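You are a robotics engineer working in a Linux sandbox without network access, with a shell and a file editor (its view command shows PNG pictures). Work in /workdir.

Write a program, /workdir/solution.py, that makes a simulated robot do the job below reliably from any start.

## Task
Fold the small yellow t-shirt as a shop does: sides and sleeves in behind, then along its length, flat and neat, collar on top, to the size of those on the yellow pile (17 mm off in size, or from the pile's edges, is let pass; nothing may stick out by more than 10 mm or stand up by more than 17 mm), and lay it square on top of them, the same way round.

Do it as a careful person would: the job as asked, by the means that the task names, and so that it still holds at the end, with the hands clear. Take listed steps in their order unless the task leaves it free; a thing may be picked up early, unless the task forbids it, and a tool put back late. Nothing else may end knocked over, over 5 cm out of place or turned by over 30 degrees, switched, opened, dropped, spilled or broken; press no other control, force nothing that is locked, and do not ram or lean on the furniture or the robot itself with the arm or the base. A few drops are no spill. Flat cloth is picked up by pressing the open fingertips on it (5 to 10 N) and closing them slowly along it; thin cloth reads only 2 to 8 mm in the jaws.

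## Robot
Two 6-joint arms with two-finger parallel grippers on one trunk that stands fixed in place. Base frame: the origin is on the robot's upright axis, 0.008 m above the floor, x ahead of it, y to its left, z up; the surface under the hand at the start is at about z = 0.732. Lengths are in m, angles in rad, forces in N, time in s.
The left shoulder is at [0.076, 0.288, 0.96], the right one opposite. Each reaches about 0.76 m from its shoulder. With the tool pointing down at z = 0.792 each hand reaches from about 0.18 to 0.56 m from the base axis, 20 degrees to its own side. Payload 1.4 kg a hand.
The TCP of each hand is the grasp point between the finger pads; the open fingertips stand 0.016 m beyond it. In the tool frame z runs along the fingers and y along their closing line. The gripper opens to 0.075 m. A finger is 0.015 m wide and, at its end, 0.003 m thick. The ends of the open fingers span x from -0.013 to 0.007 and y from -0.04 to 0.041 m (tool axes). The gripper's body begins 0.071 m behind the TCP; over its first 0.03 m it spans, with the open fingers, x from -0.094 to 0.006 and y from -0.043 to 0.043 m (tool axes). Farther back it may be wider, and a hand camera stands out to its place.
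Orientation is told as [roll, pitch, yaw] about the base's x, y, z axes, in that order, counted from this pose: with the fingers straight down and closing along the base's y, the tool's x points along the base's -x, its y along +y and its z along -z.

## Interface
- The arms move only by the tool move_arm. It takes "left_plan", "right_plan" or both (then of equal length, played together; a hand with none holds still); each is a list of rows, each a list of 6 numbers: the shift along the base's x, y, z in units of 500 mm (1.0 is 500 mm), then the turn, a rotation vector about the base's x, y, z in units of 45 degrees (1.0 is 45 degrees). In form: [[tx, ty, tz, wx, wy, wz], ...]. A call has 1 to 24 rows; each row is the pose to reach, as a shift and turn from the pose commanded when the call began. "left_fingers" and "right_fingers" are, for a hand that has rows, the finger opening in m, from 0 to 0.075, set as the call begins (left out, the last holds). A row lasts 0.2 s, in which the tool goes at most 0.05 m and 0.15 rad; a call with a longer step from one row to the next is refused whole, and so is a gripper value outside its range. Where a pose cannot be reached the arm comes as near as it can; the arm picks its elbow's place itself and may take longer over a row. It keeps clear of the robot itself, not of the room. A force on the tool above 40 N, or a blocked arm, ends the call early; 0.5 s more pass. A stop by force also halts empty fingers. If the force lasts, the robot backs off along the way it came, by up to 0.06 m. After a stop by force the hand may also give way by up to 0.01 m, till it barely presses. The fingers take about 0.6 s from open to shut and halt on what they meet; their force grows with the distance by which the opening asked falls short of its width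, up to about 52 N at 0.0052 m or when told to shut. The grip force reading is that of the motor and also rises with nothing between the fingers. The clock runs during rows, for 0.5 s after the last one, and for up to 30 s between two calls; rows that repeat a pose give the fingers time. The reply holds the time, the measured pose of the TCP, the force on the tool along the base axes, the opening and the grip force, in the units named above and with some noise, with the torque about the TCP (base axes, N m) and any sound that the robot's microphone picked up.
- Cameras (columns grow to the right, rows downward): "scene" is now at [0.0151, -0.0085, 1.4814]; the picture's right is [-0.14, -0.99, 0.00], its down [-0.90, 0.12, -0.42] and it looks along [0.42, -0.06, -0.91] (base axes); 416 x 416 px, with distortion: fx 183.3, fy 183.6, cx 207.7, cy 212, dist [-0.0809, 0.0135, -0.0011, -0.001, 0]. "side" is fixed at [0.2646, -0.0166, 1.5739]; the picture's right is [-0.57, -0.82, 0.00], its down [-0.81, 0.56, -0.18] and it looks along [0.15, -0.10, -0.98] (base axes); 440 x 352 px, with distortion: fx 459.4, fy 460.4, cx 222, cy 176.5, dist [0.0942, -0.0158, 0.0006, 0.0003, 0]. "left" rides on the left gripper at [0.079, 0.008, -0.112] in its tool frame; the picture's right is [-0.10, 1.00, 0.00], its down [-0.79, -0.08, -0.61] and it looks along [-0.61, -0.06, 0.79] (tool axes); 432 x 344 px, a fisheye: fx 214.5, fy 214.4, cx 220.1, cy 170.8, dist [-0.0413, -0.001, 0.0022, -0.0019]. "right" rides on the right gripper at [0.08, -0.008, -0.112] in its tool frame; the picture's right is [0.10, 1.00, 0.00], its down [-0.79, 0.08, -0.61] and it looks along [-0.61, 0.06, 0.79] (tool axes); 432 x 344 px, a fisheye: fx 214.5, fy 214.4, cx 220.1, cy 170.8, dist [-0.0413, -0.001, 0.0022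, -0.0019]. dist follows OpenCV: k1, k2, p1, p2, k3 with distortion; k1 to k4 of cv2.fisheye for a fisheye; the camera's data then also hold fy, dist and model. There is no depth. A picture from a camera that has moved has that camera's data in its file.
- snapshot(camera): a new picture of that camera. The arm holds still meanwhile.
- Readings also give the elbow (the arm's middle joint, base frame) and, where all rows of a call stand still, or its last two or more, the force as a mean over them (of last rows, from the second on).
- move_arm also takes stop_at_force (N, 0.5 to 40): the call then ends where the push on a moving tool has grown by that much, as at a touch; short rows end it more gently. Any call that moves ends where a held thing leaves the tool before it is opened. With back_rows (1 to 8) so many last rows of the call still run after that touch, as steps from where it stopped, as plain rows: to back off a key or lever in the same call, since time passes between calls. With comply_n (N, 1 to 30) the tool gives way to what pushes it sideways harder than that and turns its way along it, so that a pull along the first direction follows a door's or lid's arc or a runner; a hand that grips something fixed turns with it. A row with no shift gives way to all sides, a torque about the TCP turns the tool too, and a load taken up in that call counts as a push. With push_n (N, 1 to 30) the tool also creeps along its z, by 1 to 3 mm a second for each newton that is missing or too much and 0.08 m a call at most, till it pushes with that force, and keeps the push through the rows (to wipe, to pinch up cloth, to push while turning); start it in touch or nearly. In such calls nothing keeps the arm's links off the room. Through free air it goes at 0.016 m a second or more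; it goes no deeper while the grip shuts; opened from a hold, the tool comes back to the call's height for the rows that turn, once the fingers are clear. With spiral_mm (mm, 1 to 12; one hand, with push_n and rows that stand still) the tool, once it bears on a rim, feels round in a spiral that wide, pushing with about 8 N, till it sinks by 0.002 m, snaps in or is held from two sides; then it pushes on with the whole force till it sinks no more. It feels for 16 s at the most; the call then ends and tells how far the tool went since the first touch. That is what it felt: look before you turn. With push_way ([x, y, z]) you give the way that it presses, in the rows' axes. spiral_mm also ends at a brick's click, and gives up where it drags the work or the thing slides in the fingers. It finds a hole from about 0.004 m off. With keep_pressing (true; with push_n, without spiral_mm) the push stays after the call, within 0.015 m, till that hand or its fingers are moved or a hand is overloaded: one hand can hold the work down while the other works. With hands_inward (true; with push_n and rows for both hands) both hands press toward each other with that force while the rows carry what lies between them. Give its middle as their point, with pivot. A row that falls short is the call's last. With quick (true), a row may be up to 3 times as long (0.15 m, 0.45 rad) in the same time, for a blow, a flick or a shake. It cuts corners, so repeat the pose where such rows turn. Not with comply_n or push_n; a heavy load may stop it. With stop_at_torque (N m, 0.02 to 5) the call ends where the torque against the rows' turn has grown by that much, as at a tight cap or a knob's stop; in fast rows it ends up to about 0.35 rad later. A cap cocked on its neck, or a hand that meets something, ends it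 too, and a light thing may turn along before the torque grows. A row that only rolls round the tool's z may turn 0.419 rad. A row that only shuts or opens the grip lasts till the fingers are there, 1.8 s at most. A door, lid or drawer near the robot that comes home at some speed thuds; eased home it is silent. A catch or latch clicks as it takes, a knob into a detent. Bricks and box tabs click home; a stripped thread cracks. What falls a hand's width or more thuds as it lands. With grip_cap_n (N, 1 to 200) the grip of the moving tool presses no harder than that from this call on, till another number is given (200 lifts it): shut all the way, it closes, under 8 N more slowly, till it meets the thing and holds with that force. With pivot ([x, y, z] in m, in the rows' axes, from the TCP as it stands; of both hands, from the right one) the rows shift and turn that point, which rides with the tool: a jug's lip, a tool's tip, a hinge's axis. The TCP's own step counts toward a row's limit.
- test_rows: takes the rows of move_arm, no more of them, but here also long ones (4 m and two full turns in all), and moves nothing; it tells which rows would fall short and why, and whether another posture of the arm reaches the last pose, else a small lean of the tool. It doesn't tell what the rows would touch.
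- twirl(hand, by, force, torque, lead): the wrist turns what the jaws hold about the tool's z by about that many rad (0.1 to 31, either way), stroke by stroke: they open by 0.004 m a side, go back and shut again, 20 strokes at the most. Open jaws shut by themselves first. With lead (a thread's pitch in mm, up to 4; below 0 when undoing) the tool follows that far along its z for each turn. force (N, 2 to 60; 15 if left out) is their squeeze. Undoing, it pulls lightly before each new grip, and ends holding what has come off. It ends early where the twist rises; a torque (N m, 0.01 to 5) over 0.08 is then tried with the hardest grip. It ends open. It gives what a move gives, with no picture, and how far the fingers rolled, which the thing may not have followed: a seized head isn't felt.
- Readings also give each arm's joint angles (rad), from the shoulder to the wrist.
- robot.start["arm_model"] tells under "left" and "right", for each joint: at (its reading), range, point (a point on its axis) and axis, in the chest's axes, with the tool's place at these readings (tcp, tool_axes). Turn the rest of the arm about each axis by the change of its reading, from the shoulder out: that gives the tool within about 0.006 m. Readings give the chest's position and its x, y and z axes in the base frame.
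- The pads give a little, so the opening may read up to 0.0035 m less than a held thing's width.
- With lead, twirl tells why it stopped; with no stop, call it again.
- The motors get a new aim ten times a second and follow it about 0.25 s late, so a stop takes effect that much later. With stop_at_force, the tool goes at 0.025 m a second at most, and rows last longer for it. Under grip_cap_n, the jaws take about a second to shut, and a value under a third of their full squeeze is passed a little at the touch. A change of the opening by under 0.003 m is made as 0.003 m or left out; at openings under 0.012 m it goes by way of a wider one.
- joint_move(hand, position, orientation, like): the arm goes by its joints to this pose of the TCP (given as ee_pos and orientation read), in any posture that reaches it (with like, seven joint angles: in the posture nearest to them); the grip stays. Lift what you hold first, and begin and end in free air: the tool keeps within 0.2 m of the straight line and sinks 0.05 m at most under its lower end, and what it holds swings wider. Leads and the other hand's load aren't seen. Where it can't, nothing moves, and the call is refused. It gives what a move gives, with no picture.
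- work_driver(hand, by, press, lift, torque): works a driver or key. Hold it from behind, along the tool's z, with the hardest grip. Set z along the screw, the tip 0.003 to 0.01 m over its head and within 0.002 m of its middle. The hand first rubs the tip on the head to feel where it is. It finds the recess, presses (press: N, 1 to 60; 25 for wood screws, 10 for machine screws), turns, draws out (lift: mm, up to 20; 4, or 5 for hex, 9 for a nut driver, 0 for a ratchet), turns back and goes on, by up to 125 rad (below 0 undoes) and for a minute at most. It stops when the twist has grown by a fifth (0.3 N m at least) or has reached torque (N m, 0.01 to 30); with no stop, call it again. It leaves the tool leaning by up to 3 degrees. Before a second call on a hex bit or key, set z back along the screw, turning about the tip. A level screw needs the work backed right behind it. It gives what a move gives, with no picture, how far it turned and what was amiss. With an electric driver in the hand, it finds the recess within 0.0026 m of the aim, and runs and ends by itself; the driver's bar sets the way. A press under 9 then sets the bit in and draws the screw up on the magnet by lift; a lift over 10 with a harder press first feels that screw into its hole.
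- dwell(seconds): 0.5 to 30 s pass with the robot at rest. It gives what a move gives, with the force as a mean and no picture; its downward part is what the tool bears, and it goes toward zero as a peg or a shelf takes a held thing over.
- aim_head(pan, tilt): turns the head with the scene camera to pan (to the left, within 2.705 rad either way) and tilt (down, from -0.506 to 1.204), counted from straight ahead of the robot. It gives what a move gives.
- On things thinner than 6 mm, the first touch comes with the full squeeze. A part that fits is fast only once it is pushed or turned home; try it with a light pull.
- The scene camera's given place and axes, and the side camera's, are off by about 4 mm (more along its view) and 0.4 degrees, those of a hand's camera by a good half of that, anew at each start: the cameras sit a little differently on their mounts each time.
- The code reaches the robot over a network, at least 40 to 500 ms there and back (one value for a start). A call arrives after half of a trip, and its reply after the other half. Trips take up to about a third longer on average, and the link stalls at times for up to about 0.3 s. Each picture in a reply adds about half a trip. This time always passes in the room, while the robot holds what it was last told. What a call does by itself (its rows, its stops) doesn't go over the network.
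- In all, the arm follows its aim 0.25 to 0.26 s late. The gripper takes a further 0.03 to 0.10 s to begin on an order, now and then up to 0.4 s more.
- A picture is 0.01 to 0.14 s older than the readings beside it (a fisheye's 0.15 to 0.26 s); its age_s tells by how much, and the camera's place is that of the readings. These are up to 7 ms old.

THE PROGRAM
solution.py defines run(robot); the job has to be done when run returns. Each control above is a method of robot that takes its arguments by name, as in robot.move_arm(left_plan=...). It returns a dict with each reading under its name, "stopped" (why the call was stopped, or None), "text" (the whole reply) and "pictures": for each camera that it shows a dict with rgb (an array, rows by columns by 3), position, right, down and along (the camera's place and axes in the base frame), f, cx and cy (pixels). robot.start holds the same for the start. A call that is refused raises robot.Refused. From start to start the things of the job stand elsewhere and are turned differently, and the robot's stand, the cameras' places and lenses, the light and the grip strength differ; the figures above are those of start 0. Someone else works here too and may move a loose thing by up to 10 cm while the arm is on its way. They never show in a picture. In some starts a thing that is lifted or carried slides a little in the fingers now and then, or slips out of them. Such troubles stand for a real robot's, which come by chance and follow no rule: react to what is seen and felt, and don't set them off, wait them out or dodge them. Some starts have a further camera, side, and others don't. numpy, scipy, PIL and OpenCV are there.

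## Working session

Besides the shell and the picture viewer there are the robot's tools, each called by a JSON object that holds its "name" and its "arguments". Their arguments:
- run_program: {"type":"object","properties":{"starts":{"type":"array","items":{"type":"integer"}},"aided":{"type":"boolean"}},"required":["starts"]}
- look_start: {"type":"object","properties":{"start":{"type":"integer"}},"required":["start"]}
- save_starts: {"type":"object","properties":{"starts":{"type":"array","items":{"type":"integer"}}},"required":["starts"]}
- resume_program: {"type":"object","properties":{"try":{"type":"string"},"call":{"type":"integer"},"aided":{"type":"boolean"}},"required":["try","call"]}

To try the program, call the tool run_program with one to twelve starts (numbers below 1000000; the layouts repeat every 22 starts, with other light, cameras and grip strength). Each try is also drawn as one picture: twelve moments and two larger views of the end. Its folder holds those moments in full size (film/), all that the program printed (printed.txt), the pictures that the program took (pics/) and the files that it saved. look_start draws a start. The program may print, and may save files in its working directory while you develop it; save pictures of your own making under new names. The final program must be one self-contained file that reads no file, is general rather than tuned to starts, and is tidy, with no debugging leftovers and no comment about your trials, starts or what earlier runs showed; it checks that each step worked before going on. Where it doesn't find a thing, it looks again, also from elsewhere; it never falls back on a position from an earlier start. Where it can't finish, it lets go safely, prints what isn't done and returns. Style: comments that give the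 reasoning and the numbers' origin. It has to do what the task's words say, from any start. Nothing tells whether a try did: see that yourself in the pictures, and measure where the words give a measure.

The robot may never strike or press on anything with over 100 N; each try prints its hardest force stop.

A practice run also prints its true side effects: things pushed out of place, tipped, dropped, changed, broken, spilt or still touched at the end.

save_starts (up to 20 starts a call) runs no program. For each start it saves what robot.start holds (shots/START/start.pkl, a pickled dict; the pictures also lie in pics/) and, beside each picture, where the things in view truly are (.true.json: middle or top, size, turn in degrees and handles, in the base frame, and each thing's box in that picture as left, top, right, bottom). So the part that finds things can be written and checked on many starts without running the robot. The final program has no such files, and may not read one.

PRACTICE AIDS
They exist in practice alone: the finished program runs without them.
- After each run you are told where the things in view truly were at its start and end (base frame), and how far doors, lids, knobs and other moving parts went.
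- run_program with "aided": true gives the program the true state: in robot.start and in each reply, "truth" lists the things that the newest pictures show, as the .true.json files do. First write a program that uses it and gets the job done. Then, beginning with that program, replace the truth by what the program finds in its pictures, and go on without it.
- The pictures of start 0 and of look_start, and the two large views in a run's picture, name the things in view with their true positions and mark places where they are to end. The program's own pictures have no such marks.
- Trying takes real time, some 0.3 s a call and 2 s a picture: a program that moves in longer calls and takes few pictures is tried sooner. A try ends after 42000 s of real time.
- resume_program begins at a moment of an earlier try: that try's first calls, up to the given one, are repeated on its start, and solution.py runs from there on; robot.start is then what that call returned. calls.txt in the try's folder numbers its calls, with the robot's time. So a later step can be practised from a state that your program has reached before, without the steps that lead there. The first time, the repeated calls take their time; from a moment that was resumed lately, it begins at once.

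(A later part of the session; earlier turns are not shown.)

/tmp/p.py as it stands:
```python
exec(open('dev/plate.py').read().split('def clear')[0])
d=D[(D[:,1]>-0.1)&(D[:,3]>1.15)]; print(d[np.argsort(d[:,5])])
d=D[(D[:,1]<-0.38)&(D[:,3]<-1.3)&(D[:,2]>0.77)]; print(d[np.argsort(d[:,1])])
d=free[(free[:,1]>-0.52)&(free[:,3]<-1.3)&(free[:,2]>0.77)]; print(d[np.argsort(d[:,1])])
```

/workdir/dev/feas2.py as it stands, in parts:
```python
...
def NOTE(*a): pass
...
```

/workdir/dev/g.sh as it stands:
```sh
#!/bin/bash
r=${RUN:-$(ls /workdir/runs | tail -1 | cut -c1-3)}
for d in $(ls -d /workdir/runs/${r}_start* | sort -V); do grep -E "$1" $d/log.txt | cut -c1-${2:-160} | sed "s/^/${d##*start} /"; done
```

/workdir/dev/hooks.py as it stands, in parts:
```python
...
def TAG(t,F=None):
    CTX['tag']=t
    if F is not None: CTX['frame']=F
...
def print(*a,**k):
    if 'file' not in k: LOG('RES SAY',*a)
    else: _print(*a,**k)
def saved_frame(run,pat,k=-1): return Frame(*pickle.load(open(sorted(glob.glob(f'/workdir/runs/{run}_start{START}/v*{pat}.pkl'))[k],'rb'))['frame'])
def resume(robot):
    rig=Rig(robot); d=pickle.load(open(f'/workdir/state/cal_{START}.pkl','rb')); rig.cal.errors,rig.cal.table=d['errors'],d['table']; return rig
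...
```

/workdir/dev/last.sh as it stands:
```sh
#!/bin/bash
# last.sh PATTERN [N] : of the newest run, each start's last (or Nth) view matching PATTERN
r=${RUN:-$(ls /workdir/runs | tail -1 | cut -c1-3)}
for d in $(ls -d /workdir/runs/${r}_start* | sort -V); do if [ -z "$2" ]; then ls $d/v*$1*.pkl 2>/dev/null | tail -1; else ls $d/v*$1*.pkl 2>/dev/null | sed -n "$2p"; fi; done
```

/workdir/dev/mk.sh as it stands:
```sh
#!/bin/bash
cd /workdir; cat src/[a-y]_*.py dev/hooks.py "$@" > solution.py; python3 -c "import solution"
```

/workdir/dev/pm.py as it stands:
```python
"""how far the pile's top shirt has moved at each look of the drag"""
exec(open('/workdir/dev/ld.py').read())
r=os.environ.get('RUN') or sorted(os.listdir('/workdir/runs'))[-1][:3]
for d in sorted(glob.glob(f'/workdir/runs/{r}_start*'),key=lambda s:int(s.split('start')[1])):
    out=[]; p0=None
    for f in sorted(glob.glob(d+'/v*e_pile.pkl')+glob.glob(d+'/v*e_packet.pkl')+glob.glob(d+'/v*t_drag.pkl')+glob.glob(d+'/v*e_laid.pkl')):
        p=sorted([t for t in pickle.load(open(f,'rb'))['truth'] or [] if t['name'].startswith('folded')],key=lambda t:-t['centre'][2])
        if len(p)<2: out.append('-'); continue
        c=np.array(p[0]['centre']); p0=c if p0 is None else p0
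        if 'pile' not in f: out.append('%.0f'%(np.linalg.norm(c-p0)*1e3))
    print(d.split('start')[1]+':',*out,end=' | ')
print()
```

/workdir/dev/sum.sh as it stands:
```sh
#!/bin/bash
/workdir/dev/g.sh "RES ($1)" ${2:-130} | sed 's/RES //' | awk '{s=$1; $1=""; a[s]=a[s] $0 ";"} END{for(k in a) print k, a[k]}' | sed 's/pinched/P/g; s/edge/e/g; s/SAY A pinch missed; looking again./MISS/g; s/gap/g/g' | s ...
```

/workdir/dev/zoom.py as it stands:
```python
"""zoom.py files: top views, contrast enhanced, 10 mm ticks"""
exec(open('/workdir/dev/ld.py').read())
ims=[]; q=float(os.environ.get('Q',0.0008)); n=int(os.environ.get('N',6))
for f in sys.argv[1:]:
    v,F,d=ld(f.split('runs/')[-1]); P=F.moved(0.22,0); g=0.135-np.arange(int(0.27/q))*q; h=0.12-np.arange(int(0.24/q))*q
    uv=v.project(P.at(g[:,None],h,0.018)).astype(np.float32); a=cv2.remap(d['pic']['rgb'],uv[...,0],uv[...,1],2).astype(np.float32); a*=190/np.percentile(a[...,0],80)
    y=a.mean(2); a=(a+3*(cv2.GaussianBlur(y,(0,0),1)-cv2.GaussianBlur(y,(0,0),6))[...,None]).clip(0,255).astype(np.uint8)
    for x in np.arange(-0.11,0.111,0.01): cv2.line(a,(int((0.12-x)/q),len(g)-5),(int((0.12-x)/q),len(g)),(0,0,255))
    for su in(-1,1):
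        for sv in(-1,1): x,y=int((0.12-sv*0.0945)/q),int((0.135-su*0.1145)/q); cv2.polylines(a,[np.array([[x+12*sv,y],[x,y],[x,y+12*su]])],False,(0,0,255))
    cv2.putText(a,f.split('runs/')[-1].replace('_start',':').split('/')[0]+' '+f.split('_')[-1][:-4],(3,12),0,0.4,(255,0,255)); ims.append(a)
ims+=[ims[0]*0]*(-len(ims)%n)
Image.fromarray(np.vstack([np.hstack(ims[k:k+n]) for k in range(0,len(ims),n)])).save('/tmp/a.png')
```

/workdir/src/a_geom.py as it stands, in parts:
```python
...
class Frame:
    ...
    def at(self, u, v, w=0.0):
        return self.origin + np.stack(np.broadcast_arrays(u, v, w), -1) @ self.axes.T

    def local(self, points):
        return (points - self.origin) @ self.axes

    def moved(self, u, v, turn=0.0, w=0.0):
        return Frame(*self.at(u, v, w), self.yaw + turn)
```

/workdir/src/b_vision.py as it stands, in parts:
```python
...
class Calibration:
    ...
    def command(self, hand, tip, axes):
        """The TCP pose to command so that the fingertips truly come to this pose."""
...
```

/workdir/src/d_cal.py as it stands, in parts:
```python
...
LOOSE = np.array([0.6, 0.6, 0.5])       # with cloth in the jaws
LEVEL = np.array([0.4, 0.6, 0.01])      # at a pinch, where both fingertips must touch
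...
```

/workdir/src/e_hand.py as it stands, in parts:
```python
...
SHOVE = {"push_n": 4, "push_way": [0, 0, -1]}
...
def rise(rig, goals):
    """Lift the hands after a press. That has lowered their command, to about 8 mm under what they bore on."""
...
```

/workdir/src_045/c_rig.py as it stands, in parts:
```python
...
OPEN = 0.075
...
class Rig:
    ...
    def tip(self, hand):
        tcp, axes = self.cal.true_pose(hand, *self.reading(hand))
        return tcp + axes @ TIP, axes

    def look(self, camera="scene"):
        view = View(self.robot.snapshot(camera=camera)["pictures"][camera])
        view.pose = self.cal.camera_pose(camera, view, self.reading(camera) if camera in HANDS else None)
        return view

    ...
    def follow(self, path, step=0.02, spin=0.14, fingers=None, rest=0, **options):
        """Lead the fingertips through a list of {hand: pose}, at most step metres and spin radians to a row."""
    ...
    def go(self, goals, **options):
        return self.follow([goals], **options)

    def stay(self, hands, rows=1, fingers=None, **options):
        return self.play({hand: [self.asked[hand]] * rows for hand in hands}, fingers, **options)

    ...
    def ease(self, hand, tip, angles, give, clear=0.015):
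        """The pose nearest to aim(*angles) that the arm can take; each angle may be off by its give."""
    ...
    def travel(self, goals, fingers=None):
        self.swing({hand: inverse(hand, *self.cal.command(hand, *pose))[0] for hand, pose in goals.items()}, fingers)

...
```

{"name": "run_program", "arguments": {"starts": [0,1,3,4,5,6,10,12,13,14,15,18], "aided": true}}

```text
start 0: the program ran to its end; ended at 286 s after 157 calls; force stops 0; side effects: none; picture: runs/047_start0/film.png
truly, at the start (base frame, m): small yellow t-shirt middle [0.489, -0.038, 0.734], its own corners (two of the hem, then the upper outer ends) [[0.285, -0.237, 0.733], [0.235, 0.092, 0.734], [0.564, 0.229, 0.735], [0.641, -0.27, 0.735]], the middle of its top edge [0.689, -0.007, 0.733], 100% lying open; folded yellow t-shirt middle [0.349, -0.512, 0.763], turned -117.0 degrees; folded yellow t-shirt middle [0.358, -0.51, 0.742], turned -119.0 degrees
truly, at the end (base frame, m): small yellow t-shirt middle [0.341, -0.516, 0.785], its own corners (two of the hem, then the upper outer ends) [[0.429, -0.541, 0.779], [0.389, -0.6, 0.778], [0.372, -0.481, 0.783], [0.364, -0.571, 0.792]], the middle of its top edge [0.435, -0.572, 0.778], 27% lying open; folded yellow t-shirt middle [0.348, -0.512, 0.763], turned -117.0 degrees; folded yellow t-shirt middle [0.358, -0.51, 0.742], turned -119.0 degrees

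start 1: the program ran to its end; ended at 321 s after 165 calls; force stops 0; side effects: none; picture: runs/047_start1/film.png
truly, at the start (base frame, m): small yellow t-shirt middle [0.501, 0.154, 0.733], its own corners (two of the hem, then the upper outer ends) [[0.296, -0.044, 0.733], [0.248, 0.285, 0.733], [0.578, 0.42, 0.734], [0.651, -0.079, 0.734]], the middle of its top edge [0.702, 0.183, 0.733], 100% lying open; folded yellow t-shirt middle [0.5, -0.231, 0.762], turned -101.0 degrees; folded yellow t-shirt middle [0.508, -0.226, 0.741], turned -104.0 degrees
truly, at the end (base frame, m): small yellow t-shirt middle [0.5, -0.234, 0.785], its own corners (two of the hem, then the upper outer ends) [[0.587, -0.236, 0.779], [0.565, -0.287, 0.778], [0.535, -0.199, 0.784], [0.539, -0.283, 0.792]], the middle of its top edge [0.608, -0.257, 0.774], 27% lying open

start 3: the program ran to its end; ended at 303 s after 159 calls; force stops 0; side effects: none; picture: runs/047_start3/film.png
truly, at the start (base frame, m): small yellow t-shirt middle [0.476, 0.031, 0.744], its own corners (two of the hem, then the upper outer ends) [[0.241, -0.131, 0.743], [0.247, 0.202, 0.743], [0.595, 0.281, 0.744], [0.586, -0.223, 0.744]], the middle of its top edge [0.678, 0.028, 0.743], 100% lying open; folded yellow t-shirt middle [0.375, -0.425, 0.772], turned -81.0 degrees; folded yellow t-shirt middle [0.386, -0.413, 0.751], turned -83.0 degrees
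truly, at the end (base frame, m): small yellow t-shirt middle [0.365, -0.424, 0.795], its own corners (two of the hem, then the upper outer ends) [[0.442, -0.399, 0.791], [0.443, -0.437, 0.788], [0.372, -0.412, 0.788], [0.425, -0.464, 0.801]], the middle of its top edge [0.477, -0.408, 0.784], 27% lying open; folded yellow t-shirt middle [0.374, -0.426, 0.772], turned -81.0 degrees; folded yellow t-shirt middle [0.386, -0.413, 0.751], turned -83.0 degrees

start 4: the program ran to its end; ended at 232 s after 133 calls; force stops 0; side effects: none; picture: runs/047_start4/film.png
truly, at the start (base frame, m): small yellow t-shirt middle [0.431, -0.02, 0.745], its own corners (two of the hem, then the upper outer ends) [[0.196, -0.182, 0.744], [0.203, 0.151, 0.744], [0.55, 0.229, 0.744], [0.54, -0.275, 0.745]], the middle of its top edge [0.634, -0.025, 0.744], 100% lying open; folded yellow t-shirt middle [0.369, -0.49, 0.773], turned -87.0 degrees; folded yellow t-shirt middle [0.381, -0.483, 0.752], turned -90.0 degrees
truly, at the end (base frame, m): small yellow t-shirt middle [0.364, -0.495, 0.796], its own corners (two of the hem, then the upper outer ends) [[0.435, -0.456, 0.789], [0.438, -0.541, 0.79], [0.368, -0.489, 0.789], [0.419, -0.52, 0.805]], the middle of its top edge [0.48, -0.484, 0.785], 29% lying open; folded yellow t-shirt middle [0.369, -0.491, 0.773], turned -87.0 degrees; folded yellow t-shirt middle [0.381, -0.483, 0.752], turned -90.0 degrees

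start 5: the program ran to its end; ended at 265 s after 141 calls; force stops 0; side effects: none; picture: runs/047_start5/film.png
truly, at the start (base frame, m): small yellow t-shirt middle [0.449, -0.039, 0.747], its own corners (two of the hem, then the upper outer ends) [[0.208, -0.193, 0.746], [0.226, 0.139, 0.746], [0.576, 0.207, 0.747], [0.55, -0.297, 0.747]], the middle of its top edge [0.651, -0.05, 0.746], 100% lying open; folded yellow t-shirt middle [0.436, -0.504, 0.775], turned -74.0 degrees; folded yellow t-shirt middle [0.446, -0.493, 0.754], turned -77.0 degrees
truly, at the end (base frame, m): small yellow t-shirt middle [0.428, -0.509, 0.798], its own corners (two of the hem, then the upper outer ends) [[0.514, -0.469, 0.792], [0.517, -0.545, 0.791], [0.424, -0.52, 0.796], [0.479, -0.529, 0.805]], the middle of its top edge [0.531, -0.476, 0.799], 27% lying open; folded yellow t-shirt middle [0.425, -0.515, 0.775], turned -80.0 degrees; folded yellow t-shirt middle [0.444, -0.495, 0.754], turned -78.0 degrees

start 6: the program ran to its end; ended at 328 s after 173 calls; force stops 0; side effects: none; picture: runs/047_start6/film.png
truly, at the start (base frame, m): small yellow t-shirt middle [0.57, 0.146, 0.737], its own corners (two of the hem, then the upper outer ends) [[0.367, -0.055, 0.736], [0.315, 0.274, 0.737], [0.643, 0.413, 0.737], [0.722, -0.085, 0.737]], the middle of its top edge [0.77, 0.178, 0.736], 100% lying open
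truly, at the end (base frame, m): small yellow t-shirt middle [0.555, -0.313, 0.789], its own corners (two of the hem, then the upper outer ends) [[0.637, -0.25, 0.782], [0.65, -0.349, 0.781], [0.572, -0.261, 0.789], [0.609, -0.33, 0.792]], the middle of its top edge [0.657, -0.271, 0.787], 27% lying open

start 10: the program ran to its end; ended at 339 s after 158 calls; force stops 0; side effects: none; picture: runs/047_start10/film.png
truly, at the start (base frame, m): small yellow t-shirt middle [0.538, 0.174, 0.741], its own corners (two of the hem, then the upper outer ends) [[0.399, -0.075, 0.74], [0.258, 0.227, 0.741], [0.535, 0.451, 0.741], [0.749, -0.006, 0.741]], the middle of its top edge [0.722, 0.26, 0.74], 100% lying open; folded yellow t-shirt middle [0.432, -0.294, 0.77], turned -81.0 degrees; folded yellow t-shirt middle [0.441, -0.29, 0.748], turned -83.0 degrees
truly, at the end (base frame, m): small yellow t-shirt middle [0.427, -0.3, 0.793], its own corners (two of the hem, then the upper outer ends) [[0.49, -0.236, 0.785], [0.51, -0.324, 0.786], [0.441, -0.268, 0.795], [0.49, -0.322, 0.798]], the middle of its top edge [0.54, -0.289, 0.782], 27% lying open

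start 12: the program ran to its end; ended at 276 s after 149 calls; force stops 0; side effects: none; picture: runs/047_start12/film.png
truly, at the start (base frame, m): small yellow t-shirt middle [0.52, -0.101, 0.738], its own corners (two of the hem, then the upper outer ends) [[0.285, -0.263, 0.738], [0.292, 0.07, 0.738], [0.64, 0.149, 0.739], [0.629, -0.355, 0.738]], the middle of its top edge [0.723, -0.105, 0.737], 100% lying open; folded yellow t-shirt middle [0.384, -0.537, 0.767], turned -82.0 degrees; folded yellow t-shirt middle [0.394, -0.53, 0.746], turned -85.0 degrees
truly, at the end (base frame, m): small yellow t-shirt middle [0.34, -0.56, 0.8], its own corners (two of the hem, then the upper outer ends) [[0.395, -0.484, 0.783], [0.399, -0.579, 0.782], [0.338, -0.508, 0.787], [0.387, -0.57, 0.816]], the middle of its top edge [0.302, -0.543, 0.823], 19% lying open; folded yellow t-shirt middle [0.384, -0.537, 0.767], turned -82.0 degrees; folded yellow t-shirt middle [0.394, -0.53, 0.746], turned -85.0 degrees

start 13: the program ran to its end; ended at 325 s after 167 calls; force stops 0; side effects: none; picture: runs/047_start13/film.png
truly, at the start (base frame, m): small yellow t-shirt middle [0.483, -0.062, 0.75], its own corners (two of the hem, then the upper outer ends) [[0.211, -0.15, 0.75], [0.313, 0.167, 0.75], [0.669, 0.144, 0.751], [0.515, -0.337, 0.751]], the middle of its top edge [0.676, -0.124, 0.75], 100% lying open; folded yellow t-shirt middle [0.396, -0.555, 0.779], turned -128.0 degrees; folded yellow t-shirt middle [0.405, -0.553, 0.758], turned -131.0 degrees
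truly, at the end (base frame, m): small yellow t-shirt middle [0.393, -0.549, 0.802], its own corners (two of the hem, then the upper outer ends) [[0.479, -0.583, 0.8], [0.425, -0.635, 0.794], [0.412, -0.531, 0.795], [0.405, -0.572, 0.799]], the middle of its top edge [0.48, -0.613, 0.791], 29% lying open; folded yellow t-shirt middle [0.396, -0.555, 0.779], turned -128.0 degrees; folded yellow t-shirt middle [0.405, -0.553, 0.758], turned -131.0 degrees

start 14: the program ran to its end; ended at 327 s after 162 calls; force stops 0; side effects: none; picture: runs/047_start14/film.png
truly, at the start (base frame, m): small yellow t-shirt middle [0.523, -0.033, 0.741], its own corners (two of the hem, then the upper outer ends) [[0.318, -0.232, 0.74], [0.269, 0.098, 0.741], [0.599, 0.233, 0.742], [0.673, -0.266, 0.741]], the middle of its top edge [0.723, -0.003, 0.74], 100% lying open; folded yellow t-shirt middle [0.543, -0.463, 0.77], turned -81.0 degrees; folded yellow t-shirt middle [0.554, -0.451, 0.748], turned -84.0 degrees
truly, at the end (base frame, m): small yellow t-shirt middle [0.527, -0.463, 0.792], its own corners (two of the hem, then the upper outer ends) [[0.594, -0.396, 0.786], [0.607, -0.481, 0.786], [0.555, -0.42, 0.787], [0.586, -0.502, 0.801]], the middle of its top edge [0.638, -0.441, 0.782], 28% lying open

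start 15: the program ran to its end; ended at 288 s after 159 calls; force stops 0; side effects: none; picture: runs/047_start15/film.png
truly, at the start (base frame, m): small yellow t-shirt middle [0.507, -0.111, 0.736], its own corners (two of the hem, then the upper outer ends) [[0.248, -0.232, 0.735], [0.31, 0.096, 0.735], [0.667, 0.115, 0.736], [0.572, -0.381, 0.736]], the middle of its top edge [0.706, -0.149, 0.735], 100% lying open; folded yellow t-shirt middle [0.356, -0.585, 0.764], turned -126.0 degrees; folded yellow t-shirt middle [0.365, -0.582, 0.743], turned -129.0 degrees
truly, at the end (base frame, m): small yellow t-shirt middle [0.345, -0.593, 0.786], its own corners (two of the hem, then the upper outer ends) [[0.411, -0.633, 0.782], [0.361, -0.674, 0.779], [0.386, -0.581, 0.783], [0.372, -0.649, 0.786]], the middle of its top edge [0.443, -0.664, 0.774], 30% lying open; folded yellow t-shirt middle [0.356, -0.585, 0.764], turned -126.0 degrees; folded yellow t-shirt middle [0.365, -0.582, 0.743], turned -129.0 degrees

start 18: the program ran to its end; ended at 262 s after 145 calls; force stops 0; side effects: none; picture: runs/047_start18/film.png
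truly, at the start (base frame, m): small yellow t-shirt middle [0.495, 0.086, 0.746], its own corners (two of the hem, then the upper outer ends) [[0.294, -0.116, 0.745], [0.239, 0.212, 0.746], [0.566, 0.354, 0.747], [0.65, -0.144, 0.746]], the middle of its top edge [0.695, 0.12, 0.745], 100% lying open; folded yellow t-shirt middle [0.407, -0.403, 0.775], turned -73.0 degrees; folded yellow t-shirt middle [0.417, -0.391, 0.753], turned -75.0 degrees
truly, at the end (base frame, m): small yellow t-shirt middle [0.399, -0.404, 0.796], its own corners (two of the hem, then the upper outer ends) [[0.468, -0.353, 0.793], [0.478, -0.408, 0.79], [0.417, -0.352, 0.794], [0.457, -0.434, 0.804]], the middle of its top edge [0.51, -0.365, 0.787], 29% lying open; folded yellow t-shirt middle [0.407, -0.403, 0.775], turned -73.0 degrees; folded yellow t-shirt middle [0.417, -0.391, 0.753], turned -75.0 degrees
```

```bash
cd /workdir; python3 dev/land.py | cut -c1-300; python3 dev/pm.py | cut -c1-400; dev/sum.sh 'FAIL|fold|packet|SAY [^D]' 200 | sed 's/SAY The shirt measures//; s/mm, those.*within//' | cut -c1-300; python3 dev/bias.py 047 | tail -3| cut -c1-110; python3 dev/zoom.py $(dev/last.sh t_laid)
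```

```text
   0 fold u  -96 -109 (-4.5°) L  81  76 R  -79  -95 neck 105 -14 hem  85  76 top 34 gap 7.2 pile [-1  0] 0
   1 fold u  -99 -104 (-1.8°) L  80  89 R  -78  -91 neck 111  -5 hem  86  74 top 30 gap 7.3 pile [0 0] 0
   3 fold u -108 -109 (-0.5°) L  87  85 R  -76  -80 neck 105   2 hem  71  66 top 31 gap 5.9 pile [-1 -1] 0
   4 fold u -111  -97 ( 4.3°) L  81 102 R  -99  -86 neck 111   1 hem  68  66 top 32 gap 5.8 pile [ 0 -1] 0
   5 fold u -100  -88 ( 4.1°) L  80 112 R  -80  -71 neck 111  20 hem  96  85 top 33 gap 6.3 pile [-14  -8] -6
   6 fold u -112 -119 (-2.6°) L  82 100 R  -72  -91 neck  93   6 hem  81  59 top 36 gap 6.2 pile [0 0] 0
  10 fold u -106 -102 ( 1.3°) L  80  93 R  -82 -100 neck 107 -12 hem  66  72 top 34 gap 6.7 pile [0 0] 0
  12 fold u  -87 -151 (-29.6°) L  80  83 R  -33  -95 neck -82   5 hem  18   9 top 69 gap 6.2 pile [0 0] 0
  13 fold u -106 -101 ( 1.8°) L  91  99 R  -85  -85 neck 102   6 hem  83  72 top 33 gap 5.0 pile [0 0] 0
  14 fold u -115 -113 ( 0.6°) L  82  93 R  -79  -89 neck  97   7 hem  61  60 top 34 gap 6.8 pile [0 0] 0
  15 fold u -107 -104 ( 1.0°) L  68  90 R  -99 -103 neck 117 -13 hem  73  56 top 32 gap 7.6 pile [0 0] 0
  18 fold u -115 -105 ( 3.4°) L  84  87 R  -85  -80 neck 110   6 hem  73  66 top 31 gap 6.0 pile [0 0] 0
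0: 0 0 0 0 1 1 1 1 | 1: - - 0 0 0 0 0 0 0 - | 3: 0 0 1 1 1 1 1 1 1 | 4: 0 0 1 1 1 1 1 1 1 | 5: 0 0 0 0 16 16 16 16 16 16 | 6: - - 0 0 0 0 0 0 0 0 - | 10: - - 0 0 0 0 0 0 - | 12: 0 0 0 0 0 0 0 0 0 | 13: 0 0 0 0 0 0 0 0 0 | 14: - - 0 0 0 0 0 0 0 - | 15: 0 0 0 0 0 0 0 0 0 | 18: 0 0 0 0 0 0 0 0 | 
0  fold 20 7.9 [-32 -22]; packet 217 [173 190] [-1 4] 0.1 em [-10 -2]; packet 212 [176 193] [2 -6] -3.0 em [-13 -5];  185 x 212  14 mm of theirs.;
1  fold 26 1.0 [-19 -10]; packet 217 [170 193] [-1 0] 0.2 em [-2 5]; packet 215 [172 192] [6 -3] -0.5 em [-6 -3];  182 x 215  8 mm of theirs.;
3  fold 26 0.6 [-12 -8]; packet 222 [168 186] [0 6] -0.6 em [-1 2]; packet 219 [169 183] [-1 0] 0.0 em [-4 -2];  176 x 219  3 mm of theirs.;
4  fold 26 4.7 [-15 -7]; packet 226 [188 191] [0 6] -0.6 em [-4 0]; packet 222 [187 194] [6 -6] 4.0 em [-6 -3];  191 x 222  18 mm of theirs.; FAIL <run_path>.Trouble: its size or its place is farther off than is let pass | run:1513 inspect:1491; SAY Not done: laying the shirt square on the pile (its
5  fold 26 2.6 [-28 -8]; packet 216 [172 200] [1 4] -2.2 em [-9 4]; packet 218 [170 198] [-5 -3] -0.4 em [-8 1];  184 x 218  6 mm of theirs.;
6  fold 22 4.4 [-37 -4]; packet 219 [176 206] [1 1] -2.6 em [-14 7]; packet 212 [170 192] [-5 2] -0.8 em [-19 1];  181 x 212  9 mm of theirs.;
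10  fold 26 2.2 [-7 -12]; packet 219 [171 194] [0 4] -0.1 em [-7 -1]; packet 216 [180 192] [3 -5] -0.2 em [-9 -5];  186 x 216  7 mm of theirs.;
12  fold 26 2.0 [-19 -9]; packet 221 [172 189] [1 4] -1.1 em [-7 5]; FAIL <run_path>.Trouble: the folded shirt does not show its front | run:1513 inspect:1484 measure_packet:1306; SAY Not done: laying the shirt square on the pile (the folded shirt does not show its front).;
13  MISS; fold 22 0.5 [-24 -5]; packet 217 [186 199] [16 14] 0.9 em [-10 1]; packet 215 [186 191] [2 1] 4.3 em [-12 -4];  188 x 215  12 mm of theirs.;
14  fold 26 1.6 [-13 -7]; packet 224 [172 191] [4 7] -1.9 em [-7 -1]; packet 219 [168 191] [-5 0] 1.1 em [-9 -1];  179 x 219  7 mm of theirs.;
15  fold 26 3.7 [-17 -3]; packet 233 [192 204] [5 2] -2.2 em [-2 -1]; packet 224 [189 195] [6 -10] 0.2 em [-1 -5];  192 x 224  16 mm of theirs.;
18  fold 26 -0.2 [-18 -9]; packet 230 [179 186] [7 3] -0.6 em [-4 0]; packet 222 [179 189] [2 0] 2.6 em [-5 -5];  184 x 222  8 mm of theirs.;
047_start5  -1.3  -2.1  -2.3   0.0  -5.5  -2.6  -0.4   8.5  -3.1   7.8 -12.9 -16.9  62.1 332.2 [0.03 0.03 0.06
047_start6   4.4  -4.3   0.6   0.5  -4.8   1.8  -0.8  -8.9 -12.9   7.3  -0.8  -6.4 -51.8 339.4 [0.08 0.01 0.05
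047_start10  -1.1  -2.4  -0.5   0.5   3.2  -4.6  -0.2   2.0  -2.7   2.8   1.5 -17.8  59.4 339.3 [0.01 0.   0.0Traceback (most recent call last):
  File "/workdir/dev/bias.py", line 12, in <module>
    pk=measure_packet(v,P); t=[t for t in D['truth'] if 'own_corners' in t][0]; c=pk.frame.local(np.array(t['corners'])); c=np.array([c[np.argmax(c[:,:2]@e)] for e in([-1,1],[-1,-1],[1,-1],[1,1])])
  File "<string>", line 64, in measure_packet
Trouble: the folded shirt does not show its front
```

View /tmp/a.png

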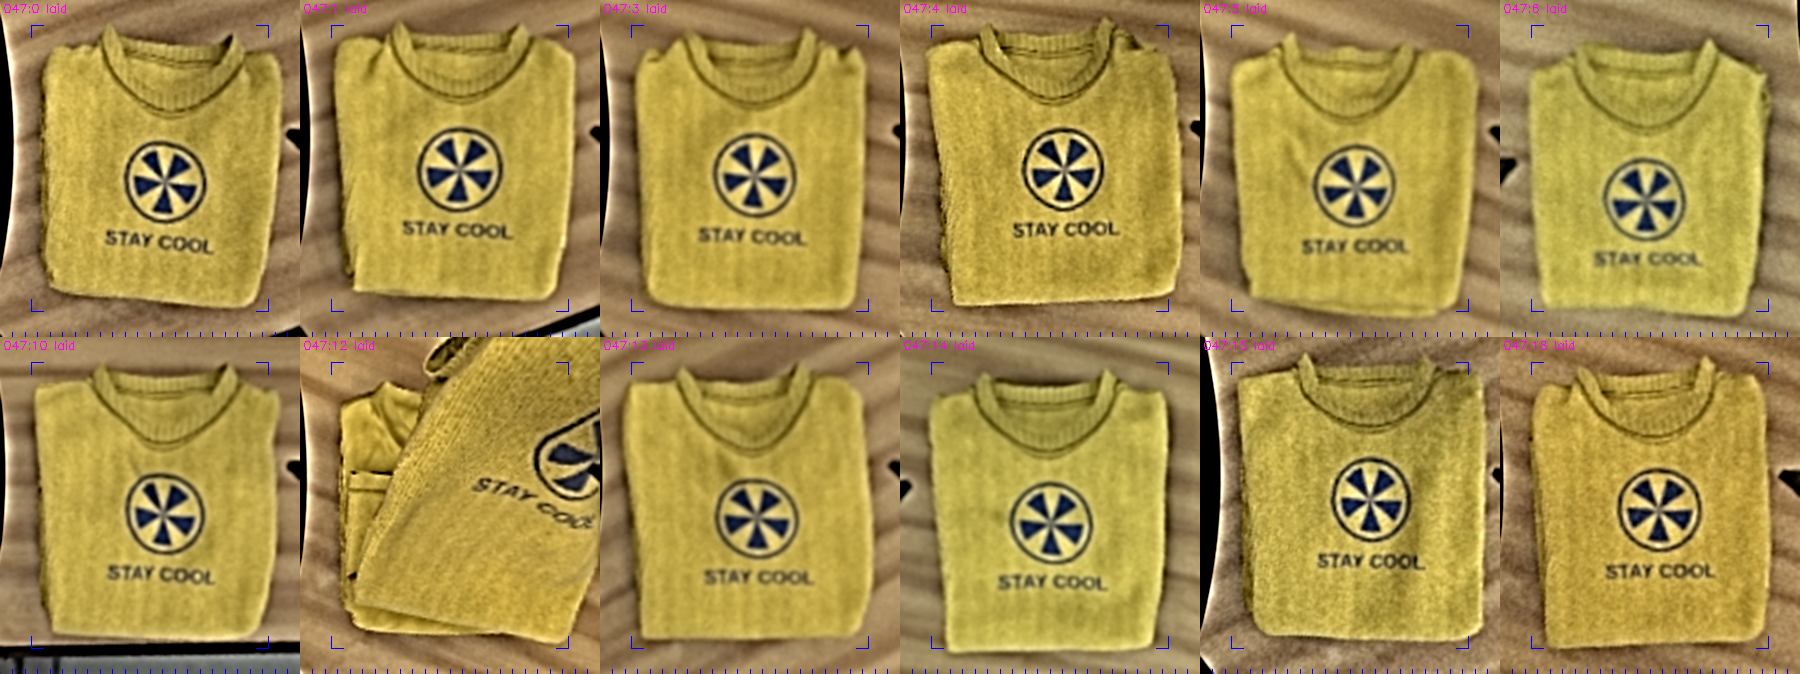

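```bash
cd /workdir; grep -E '^(pat|laid)' runs/047_start12/log.txt | cut -c1-150; python3 - <<'E'
from PIL import Image
import glob
d='/workdir/runs/047_start12/'
fs=sorted(glob.glob(d+'pics/*right.png'))[-1:]+sorted(glob.glob(d+'film/*'))[-6:]
print(fs)
M=Image.new('RGB',(432*4,416))
for k,f in enumerate(fs[:1]+fs[2:5]): M.paste(Image.open(f),(432*k,0))
M.save('/tmp/a.png')
E
```

```text
pat      t=237.2 rt=1468 r tip=[-82.7 -42.   81.7] lag=[-0.9  0.9  1.7] [-0.1 -0.2 -0.2] F=[3.1, -2.9, 1.1] gap=50.2 gf=0.1 m=0.44 
pat      t=238.7 rt=1473 r tip=[-80.9 -43.1  20. ] lag=[1.1 0.1 2. ] [-0.1 -0.2 -0.1] F=[-0.2, -0.1, 2.4] gap=50.2 gf=0.1 m=0.64 
pat      t=240.3 rt=1491 r tip=[-81.4 -42.8  13.3] lag=[ 0.5  0.3 -4.7] [-0.1 -0.2 -0.1] F=[0.3, -0.9, 0.9] gap=50.2 gf=0.1 m=0.67 
pat      t=242.0 rt=1501 r tip=[-80.7 -42.4  85.4] lag=[1.1 0.9 5.4] [-0.1 -0.2 -0.1] F=[3.5, -2.8, -0.7] gap=50.2 gf=0.0 m=0.43 
pat      t=243.8 rt=1502 r tip=[ 83.4 -42.8  82.5] lag=[1.3 0.4 2.4] [-0.  -0.2 -0.1] F=[-3.5, 2.2, -0.2] gap=50.2 gf=0.1 m=0.09 
pat      t=245.3 rt=1507 r tip=[ 83.5 -42.2  20.3] lag=[1.4 1.  2.3] [-0.1  0.3 -0.1] F=[-10.2, 6.1, 0.6] gap=50.2 gf=0.0 m=0.08 
pat      t=246.8 rt=1524 r tip=[ 83.6 -42.5  12.6] lag=[ 1.6  0.7 -5.4] [-0.3  0.3 -0.1] F=[-8.2, 5.5, -0.5] gap=50.2 gf=0.1 m=0.10 
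pat      t=248.8 rt=1538 r tip=[ 83.5 -41.   86.6] lag=[1.2 2.1 6.6] [ 0.4  0.1 -0. ] F=[0.6, -0.3, -1.3] gap=50.2 gf=0.2 m=0.07 
pat      t=250.1 rt=1539 r tip=[83.8 42.6 80.4] lag=[ 1.8 -0.2  0.4] [0.3 0.1 0. ] F=[4.8, -1.5, -0.4] gap=50.2 gf=0.1 m=0.20 
pat      t=251.6 rt=1541 r tip=[83.  44.  20.3] lag=[0.8 1.1 2.3] [ 0.2 -0.2  0. ] F=[-0.3, -0.1, 1.3] gap=50.2 gf=0.1 m=0.42 
pat      t=253.2 rt=1551 r tip=[83.2 44.3 12.4] lag=[ 1.   1.4 -5.6] [ 0.2 -0.1  0. ] F=[-0.9, 0.6, 0.5] gap=50.2 gf=0.0 m=0.44 
pat      t=255.1 rt=1574 r tip=[81.6 43.3 85.5] lag=[-0.4  0.2  5.5] [ 0.3  0.1 -0.1] F=[-0.9, 0.6, -1.9] gap=50.2 gf=0.0 m=0.19 
pat      t=257.0 rt=1598 r tip=[-80.9  45.   80.3] lag=[0.8 2.1 0.3] [-0.1 -0.3 -0.2] F=[2.9, -2.3, 0.5] gap=50.2 gf=0.1 m=0.56 
pat      t=258.5 rt=1617 r tip=[-81.7  44.3  19.4] lag=[0.  1.3 1.3] [-0.  -0.3 -0.2] F=[0.0, -0.2, 2.7] gap=50.2 gf=0.1 m=0.79 
pat      t=260.1 rt=1641 r tip=[-82.1  44.9  15.1] lag=[-0.4  1.8 -3. ] [ 0.1 -0.1 -0.1] F=[-0.5, 0.1, 3.9] gap=50.2 gf=0.0 m=0.80 
pat      t=261.8 rt=1665 r tip=[-81.2  43.4  85.5] lag=[0.7 0.6 5.5] [-0.1 -0.3 -0.2] F=[3.8, -0.8, -1.6] gap=50.2 gf=0.1 m=0.54 
pat      t=265.1 rt=1703 r tip=[-294.3   -0.7  183.9] lag=[ 1.3  1.  -0.3] [0.1 0.1 0.1] F=[0.3, 0.4, -2.0] gap=50.2 gf=0.0 m=0.24 
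laid     t=267.9 rt=1726 r tip=[258.6 -19.  213.7] lag=[-1.5  0.8 -1.2] [-0.3  0.2  0.2] F=[-2.6, 3.3, -2.2] gap=75.0 gf=0.0 m=0.18 
laid     t=270.9 rt=1748 r tip=[-74.5  -2.2 186.2] lag=[ 1.2 -0.5  2. ] [ 0.2 -0.3 -0. ] F=[0.6, -2.8, 0.8] gap=75.0 gf=0.0 m=0.22 
laid     t=272.3 rt=1756 l tip=[ 160.6 1111.4  181.6] lag=[-0.4 -2.3 -2.5] [-0.  -0.2 -0.1] F=[0.9, 1.6, 1.4] gap=39.5 gf=0.1 m=0.25 
laid     t=272.3 rt=1756 r tip=[-75.6  -1.4 185.9] lag=[0.1 0.2 1.7] [-0.  -0.1 -0.1] F=[-0.5, 2.0, -0.8] gap=40.0 gf=0.0 m=0.23 
laid     t=273.8 rt=1757 l tip=[ 160.6 1111.9  252.1] lag=[-0.1  0.4  0.6] [-0.1  0.   0.1] F=[1.0, 0.6, -2.7] gap=39.5 gf=0.1 m=0.10 
laid     t=273.8 rt=1757 r tip=[-75.3  -0.8 256.1] lag=[0.2 0.6 0.2] [ 0.2  0.  -0. ] F=[0.3, 0.4, -2.9] gap=40.0 gf=0.0 m=0.09 
laid     t=275.2 rt=1757 l tip=[ 163.  1111.4  185.5] lag=[ 2.  -2.1  1.4] [ 0. -0.  0.] F=[0.4, 3.0, 2.9] gap=39.5 gf=0.0 m=0.23 
laid     t=275.2 rt=1757 r tip=[-74.2  -0.2 185.7] lag=[1.3 1.5 1.5] [0.1 0.  0. ] F=[0.4, 3.6, -1.6] gap=40.0 gf=0.1 m=0.23 
['/workdir/runs/047_start12/pics/167_right.png', '/workdir/runs/047_start12/film/06_141s.png', '/workdir/runs/047_start12/film/07_181s.png', '/workdir/runs/047_start12/film/08_215s.png', '/workdir/runs/047_start12/film/09_224s.png', '/workdir/runs/047_start12/film/10_252s.png', '/workdir/runs/047_start12/film/11_276s.png']
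```

View /tmp/a.png

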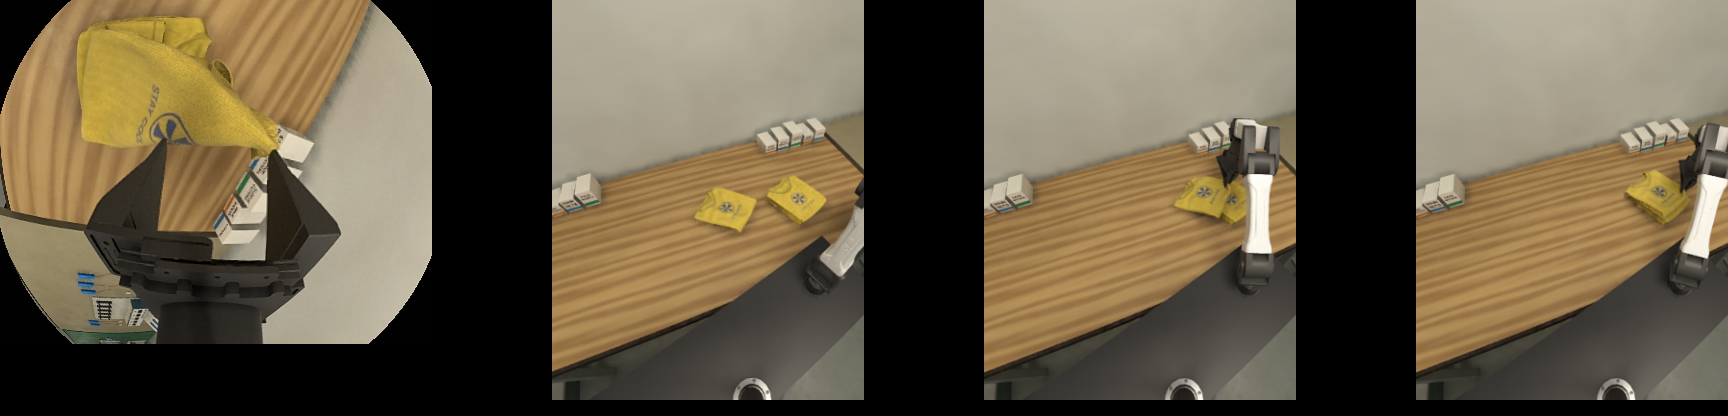

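```bash
cd /workdir; awk '$2>234 && $2<256' runs/047_start12/calls.txt | cut -c1-40 | tr '\n' ';'; cat > dev/snag.py <<'E'
def run(robot):
    rig=resume(robot); rig.pile=P=saved_frame('047','t_laid').moved(0.22,0); TAG('pat',P)
    def pose(spot, height, give): return {"right": rig.ease("right", P.at(*spot, height), (P.yaw, 0.0, 0.0), give)}
    spot=(0.082,0.043); over,down=pose(spot,0.08,LOOSE),pose(spot,0.018,LEVEL)
    rig.asked['right']=rig.cal.command('right',*over['right'])
    rig.look('right'); rig.go(down); rig.look('right'); rig.stay(down,4,**SHOVE); rig.look('right'); rise(rig,over); rig.look('right'); rig.look()
    rig.go(pose(spot,0.12,LOOSE)); rig.look('right'); rig.look()
E
dev/mk.sh dev/snag.py
```

```text
126 237.2 s move_arm;127 238.7 s move_arm;128 240.3 s move_arm;129 242.0 s move_arm;130 243.8 s move_arm;131 245.3 s move_arm;132 246.8 s move_arm;133 248.8 s move_arm;134 250.1 s move_arm;135 251.6 s move_arm;136 253.2 s move_arm;137 255.1 s move_arm;
```

{"name": "resume_program", "arguments": {"try": "047_start12", "call": 134, "aided": true}}

```text
start 12: the program ran to its end; ended at 259 s after 11 calls; force stops 0; side effects: ww tee is still touched; picture: runs/048_start12/film.png
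truly, at the start (base frame, m): small yellow t-shirt middle [0.52, -0.101, 0.738], its own corners (two of the hem, then the upper outer ends) [[0.285, -0.263, 0.738], [0.292, 0.07, 0.738], [0.64, 0.149, 0.739], [0.629, -0.355, 0.738]], the middle of its top edge [0.723, -0.105, 0.737], 100% lying open; folded yellow t-shirt middle [0.384, -0.537, 0.767], turned -82.0 degrees; folded yellow t-shirt middle [0.394, -0.53, 0.746], turned -85.0 degrees
truly, at the end (base frame, m): small yellow t-shirt middle [0.382, -0.537, 0.802], its own corners (two of the hem, then the upper outer ends) [[0.459, -0.481, 0.783], [0.461, -0.573, 0.782], [0.398, -0.489, 0.792], [0.437, -0.563, 0.792]], the middle of its top edge [0.483, -0.512, 0.828], 25% lying open; folded yellow t-shirt middle [0.384, -0.537, 0.767], turned -82.0 degrees; folded yellow t-shirt middle [0.394, -0.53, 0.746], turned -85.0 degrees; ear plug box middle [0.745, -0.658, 0.766], turned -101.0 degrees; shoe cover box middle [0.728, -0.731, 0.773], turned -105.0 degrees; sleeve cover box middle [0.711, -0.804, 0.781], turned -103.0 degrees
```

```bash
cd /workdir; d=$(ls -d runs/* | tail -1); cut -c1-150 $d/log.txt; cat > dev/tips.py <<'E'
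import sys,pickle,cv2,numpy as np
from PIL import Image
ims=[cv2.resize(pickle.load(open(f,'rb'))['pic']['rgb'][95:215,150:290],None,fx=2.7,fy=2.7,interpolation=2) for f in sys.argv[1:]]
ims+=[ims[0]*0]*(-len(ims)%5)
Image.fromarray(np.vstack([np.hstack(ims[k:k+5]) for k in range(0,len(ims),5)])).save('/tmp/a.png')
E
python3 dev/tips.py $d/v*right*.pkl
```

```text
pat      t=252.0 rt=885 r tip=[82.9 43.7 20. ] lag=[0.7 0.8 2. ] [ 0.2 -0.2  0. ] F=[0.3, 0.0, 0.5] gap=50.2 gf=0.0 m=0.42 
pat      t=253.8 rt=892 r tip=[82.8 43.5 12.7] lag=[ 0.7  0.6 -5.3] [ 0.2 -0.1  0. ] F=[0.7, 0.0, 1.0] gap=50.2 gf=0.0 m=0.44 
pat      t=256.1 rt=911 r tip=[81.5 43.3 85.3] lag=[-0.5  0.1  5.3] [ 0.3  0.1 -0.1] F=[-0.6, 0.3, -1.0] gap=50.2 gf=0.0 m=0.19 
   truth [[81, 44, 5], [70, -47, 4], [19, 45, 13], [37, -44, 16], [105, 2, 26]] top 92
pat      t=258.0 rt=929 r tip=[ 82.   42.9 120.9] lag=[ 0.  -0.   0.9] [-0.1 -0.1 -0.1] F=[9.5, -3.8, 1.8] gap=50.2 gf=0.0 m=0.10 
   truth [[81, 44, 5], [70, -47, 4], [19, 45, 14], [48, -34, 15], [100, 10, 50]] top 127
```

View /tmp/a.png

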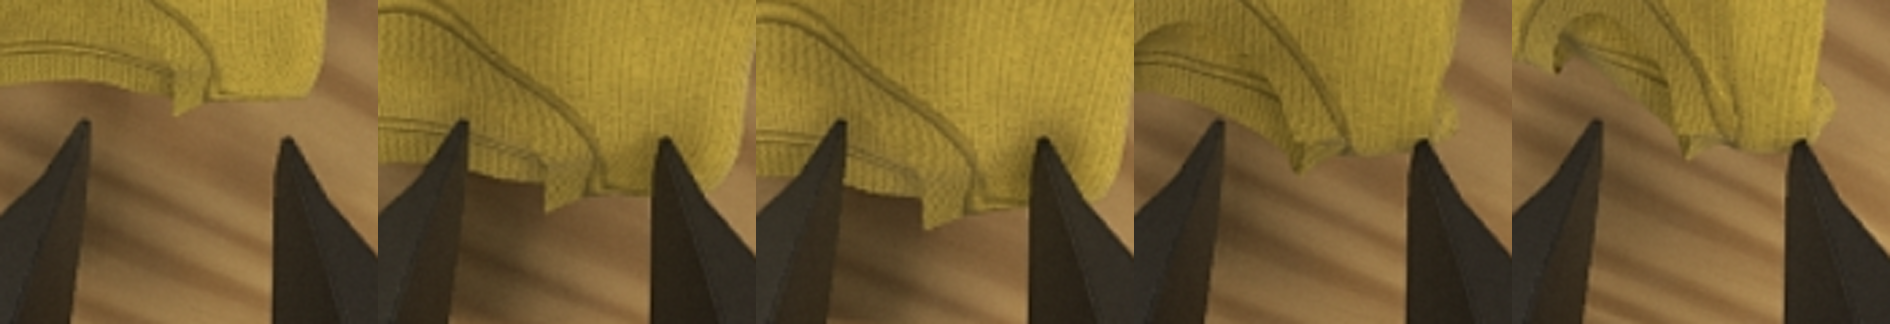

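```bash
cd /workdir; cat > dev/snag.py <<'E'
def run(robot):
    rig=resume(robot); rig.pile=P=saved_frame('047','t_laid').moved(0.22,0); TAG('pat',P)
    def pose(u,v,h,p,w,give): return {"right": rig.ease("right", P.at(u,v,w), (P.yaw+h, p, 0.0), give)}
    rig.asked['right']=rig.cal.command('right',*pose(0.082,0.043,0,0,0.08,LOOSE)['right'])
    def top(): return ([t for t in robot.snapshot(camera='right')['truth'] if 'own_corners' in t][0]['top_z']-P.origin[2])*1e3
    for u,v,h,p,o in PATS:
        over,down=pose(u,v,h,p,0.07,LOOSE),pose(u,v,h,p,0.018,LEVEL)
        rig.travel(over,fingers=o); rig.go(down); rig.stay(down,4,**SHOVE); z=P.local(rig.tip('right')[0])[2]; rise(rig,over); t=top(); NOTE('pat',u*1e3,v*1e3,h,p,o*1e3,'z',z*1e3,'top',t)
        if t>55:
            for name,f in (('shut',lambda:rig.stay(over,4,fingers=0.0)),('open',lambda:rig.stay(over,4,fingers=OPEN)),('pitch+',lambda:rig.go(pose(u,v,h,0.7,0.07,LOOSE))),('back',lambda:rig.follow([pose(u,v,h,0.3,0.035,LOOSE),pose(u-0.05,v,h,0.3,0.04,LOOSE),pose(u-0.05,v,h,0.3,0.08,LOOSE)]))):
                f(); t=top(); NOTE(name,t)
                if t<55: break
            return
E
echo "PATS=[(0.082,0.068,0,0,0.0),(0.088,0.068,0,0,0.0),(0.066,0.043,0,0,0.05),(0.082,0.043,0,0.5,0.05),(0.088,0.043,0,0.5,0.05),(0.074,0.043,0,0,0.05),(0.082,0.043,0,0,0.05),(0.085,0.043,0,0,0.05),(0.079,0.043,0,0,0.05),(0.088,0.043,0,0,0.05),(0.082,0.048,0,0,0.05),(0.082,0.038,0,0,0.05)]" > /tmp/p.py; dev/mk.sh dev/snag.py /tmp/p.py
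```

```text
(no output)
```

{"name": "resume_program", "arguments": {"try": "047_start12", "call": 134, "aided": true}}

```text
start 12: the program ran to its end; ended at 324 s after 60 calls; force stops 0; side effects: none; picture: runs/049_start12/film.png
truly, at the start (base frame, m): small yellow t-shirt middle [0.52, -0.101, 0.738], its own corners (two of the hem, then the upper outer ends) [[0.285, -0.263, 0.738], [0.292, 0.07, 0.738], [0.64, 0.149, 0.739], [0.629, -0.355, 0.738]], the middle of its top edge [0.723, -0.105, 0.737], 100% lying open; folded yellow t-shirt middle [0.384, -0.537, 0.767], turned -82.0 degrees; folded yellow t-shirt middle [0.394, -0.53, 0.746], turned -85.0 degrees
truly, at the end (base frame, m): small yellow t-shirt middle [0.379, -0.539, 0.789], its own corners (two of the hem, then the upper outer ends) [[0.458, -0.481, 0.783], [0.461, -0.573, 0.782], [0.398, -0.489, 0.79], [0.427, -0.575, 0.793]], the middle of its top edge [0.49, -0.523, 0.779], 28% lying open; folded yellow t-shirt middle [0.384, -0.537, 0.767], turned -82.0 degrees; folded yellow t-shirt middle [0.394, -0.53, 0.746], turned -85.0 degrees; ear plug box middle [0.745, -0.658, 0.766], turned -101.0 degrees; shoe cover box middle [0.728, -0.731, 0.773], turned -105.0 degrees; sleeve cover box middle [0.711, -0.804, 0.781], turned -103.0 degrees
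```

```bash
cd /workdir; d=$(ls -d runs/* | tail -1); grep RES $d/log.txt; RUN=047 dev/sum.sh 'at |goal' | cut -c1-300
```

```text
RES pat 82 68 0 0 0.0 z 12.5 top 36
RES pat 88 68 0 0 0.0 z 14.3 top 36
RES pat 66 43 0 0 50 z 13.8 top 36
RES pat 82 43 0 0.5 50 z 12.7 top 35
RES pat 88 43 0 0.5 50 z 11.8 top 35
RES pat 74 43 0 0 50 z 13.3 top 35
RES pat 82 43 0 0 50 z 12.9 top 35
RES pat 85 43 0 0 50 z 14.5 top 35
RES pat 79 43 0 0 50 z 14.1 top 35
RES pat 88 43 0 0 50 z 13.0 top 35
RES pat 82 48 0 0 50 z 13.6 top 35
RES pat 82 38 0 0 50 z 13.9 top 35
0  goal 20.1 [-305 286] -170 237; goal 20.1 [-64 143] -3.3 155; goal 20.1 [2 1] 0.8 42; at [102 18] 13.8; at [77 3] 9.3; at [48 0] 2.3; at [20 -1] -0.4; at [-1 -1] -0.1;
1  goal 22.9 [-350 134] 176 79; goal 22.9 [-147 115] 5.8 85; goal 22.9 [0 -8] -0.6 34; at [94 58] 24.7; at [66 46] 37; at [48 23] 40; at [29 3] 32; at [10 -5] 3.4; at [0 -4] 0.4;
3  goal 20.1 [-62 224] 152 243; goal 20.1 [8 -8] 7.5 37; goal 20.1 [2 -3] 2.6 38; at [104 20] 13.7; at [79 3] 10.0; at [49 -3] 1.6; at [21 0] -5.1; at [12 6] 0.8; at [-1 5] -0.1;
4  goal 20.1 [-91 255] 160 268; goal 20.1 [13 1] 4.5 49; at [103 41] 18.9; at [78 28] 24.6; at [54 12] 22.5; at [26 -2] 15.6; at [9 -7] -3.6; at [2 -2] 1.1;
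5  goal 20.1 [-36 267] 136 274; goal 20.1 [4 2] 4.7 43; at [104 18] 13.6; at [78 6] 9.7; at [52 -8] 2.7; at [24 4] -10.2; at [9 9] 8.8; at [1 3] -1.6; at [-2 7] 1.0;
6  goal 20.1 [-212 202] 138 154; goal 20.1 [-31 114] 9.2 127; goal 20.1 [17 -4] 0.0 48; at [96 41] 18.1; at [74 17] 23.5; at [49 8] 15.7; at [21 6] 14.6; at [13 6] 10.7; at [-2 14] 2.1; at [-4 14] 0.0;
10  goal 20.1 [-153 169] 152 159; goal 20.1 [11 -7] 6.7 41; at [103 18] 13.1; at [78 6] 9.5; at [47 0] 4.4; at [19 -2] -0.5; at [0 -2] 0.1;
12  goal 20.1 [-50 274] 148 288; goal 20.1 [6 0] 5.7 44; at [105 39] 19.2; at [80 19] 21.0; at [54 3] 14.4; at [22 1] 5.1; at [12 1] 2.0; at [0 3] 0.5;
13  goal 28.6 [-385 397] 174 327; goal 28.6 [-82 173] 3.8 155; goal 25.8 [0 6] 4.5 45; at [100 37] 21.8; at [77 21] 22.3; at [53 5] 17.0; at [25 -2] 7.2; at [12 -5] -3.8; at [-1 -1] 1.0;
14  goal 20.1 [-169 321] 153 298; goal 20.1 [-5 155] 3.9 179; goal 20.1 [14 -2] 0.8 48; at [102 41] 18.8; at [82 18] 22.1; at [53 3] 12.7; at [23 7] 5.7; at [11 11] 13.1; at [-1 14] 0.9;
15  goal 20.1 [-405 415] -174 380; goal 20.1 [-182 253] -9.5 229; goal 20.1 [11 2] 2.9 48; at [95 57] 21.7; at [69 45] 36; at [50 25] 39; at [32 2] 33; at [10 -12] 1.1; at [0 -11] 0.2;
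18  goal 20.1 [-34 211] 143 230; goal 20.1 [-1 0] 3.9 38; at [102 35] 17.2; at [80 15] 19.1; at [52 -1] 10.7; at [19 -1] -1.9; at [2 0] 0.4;
```

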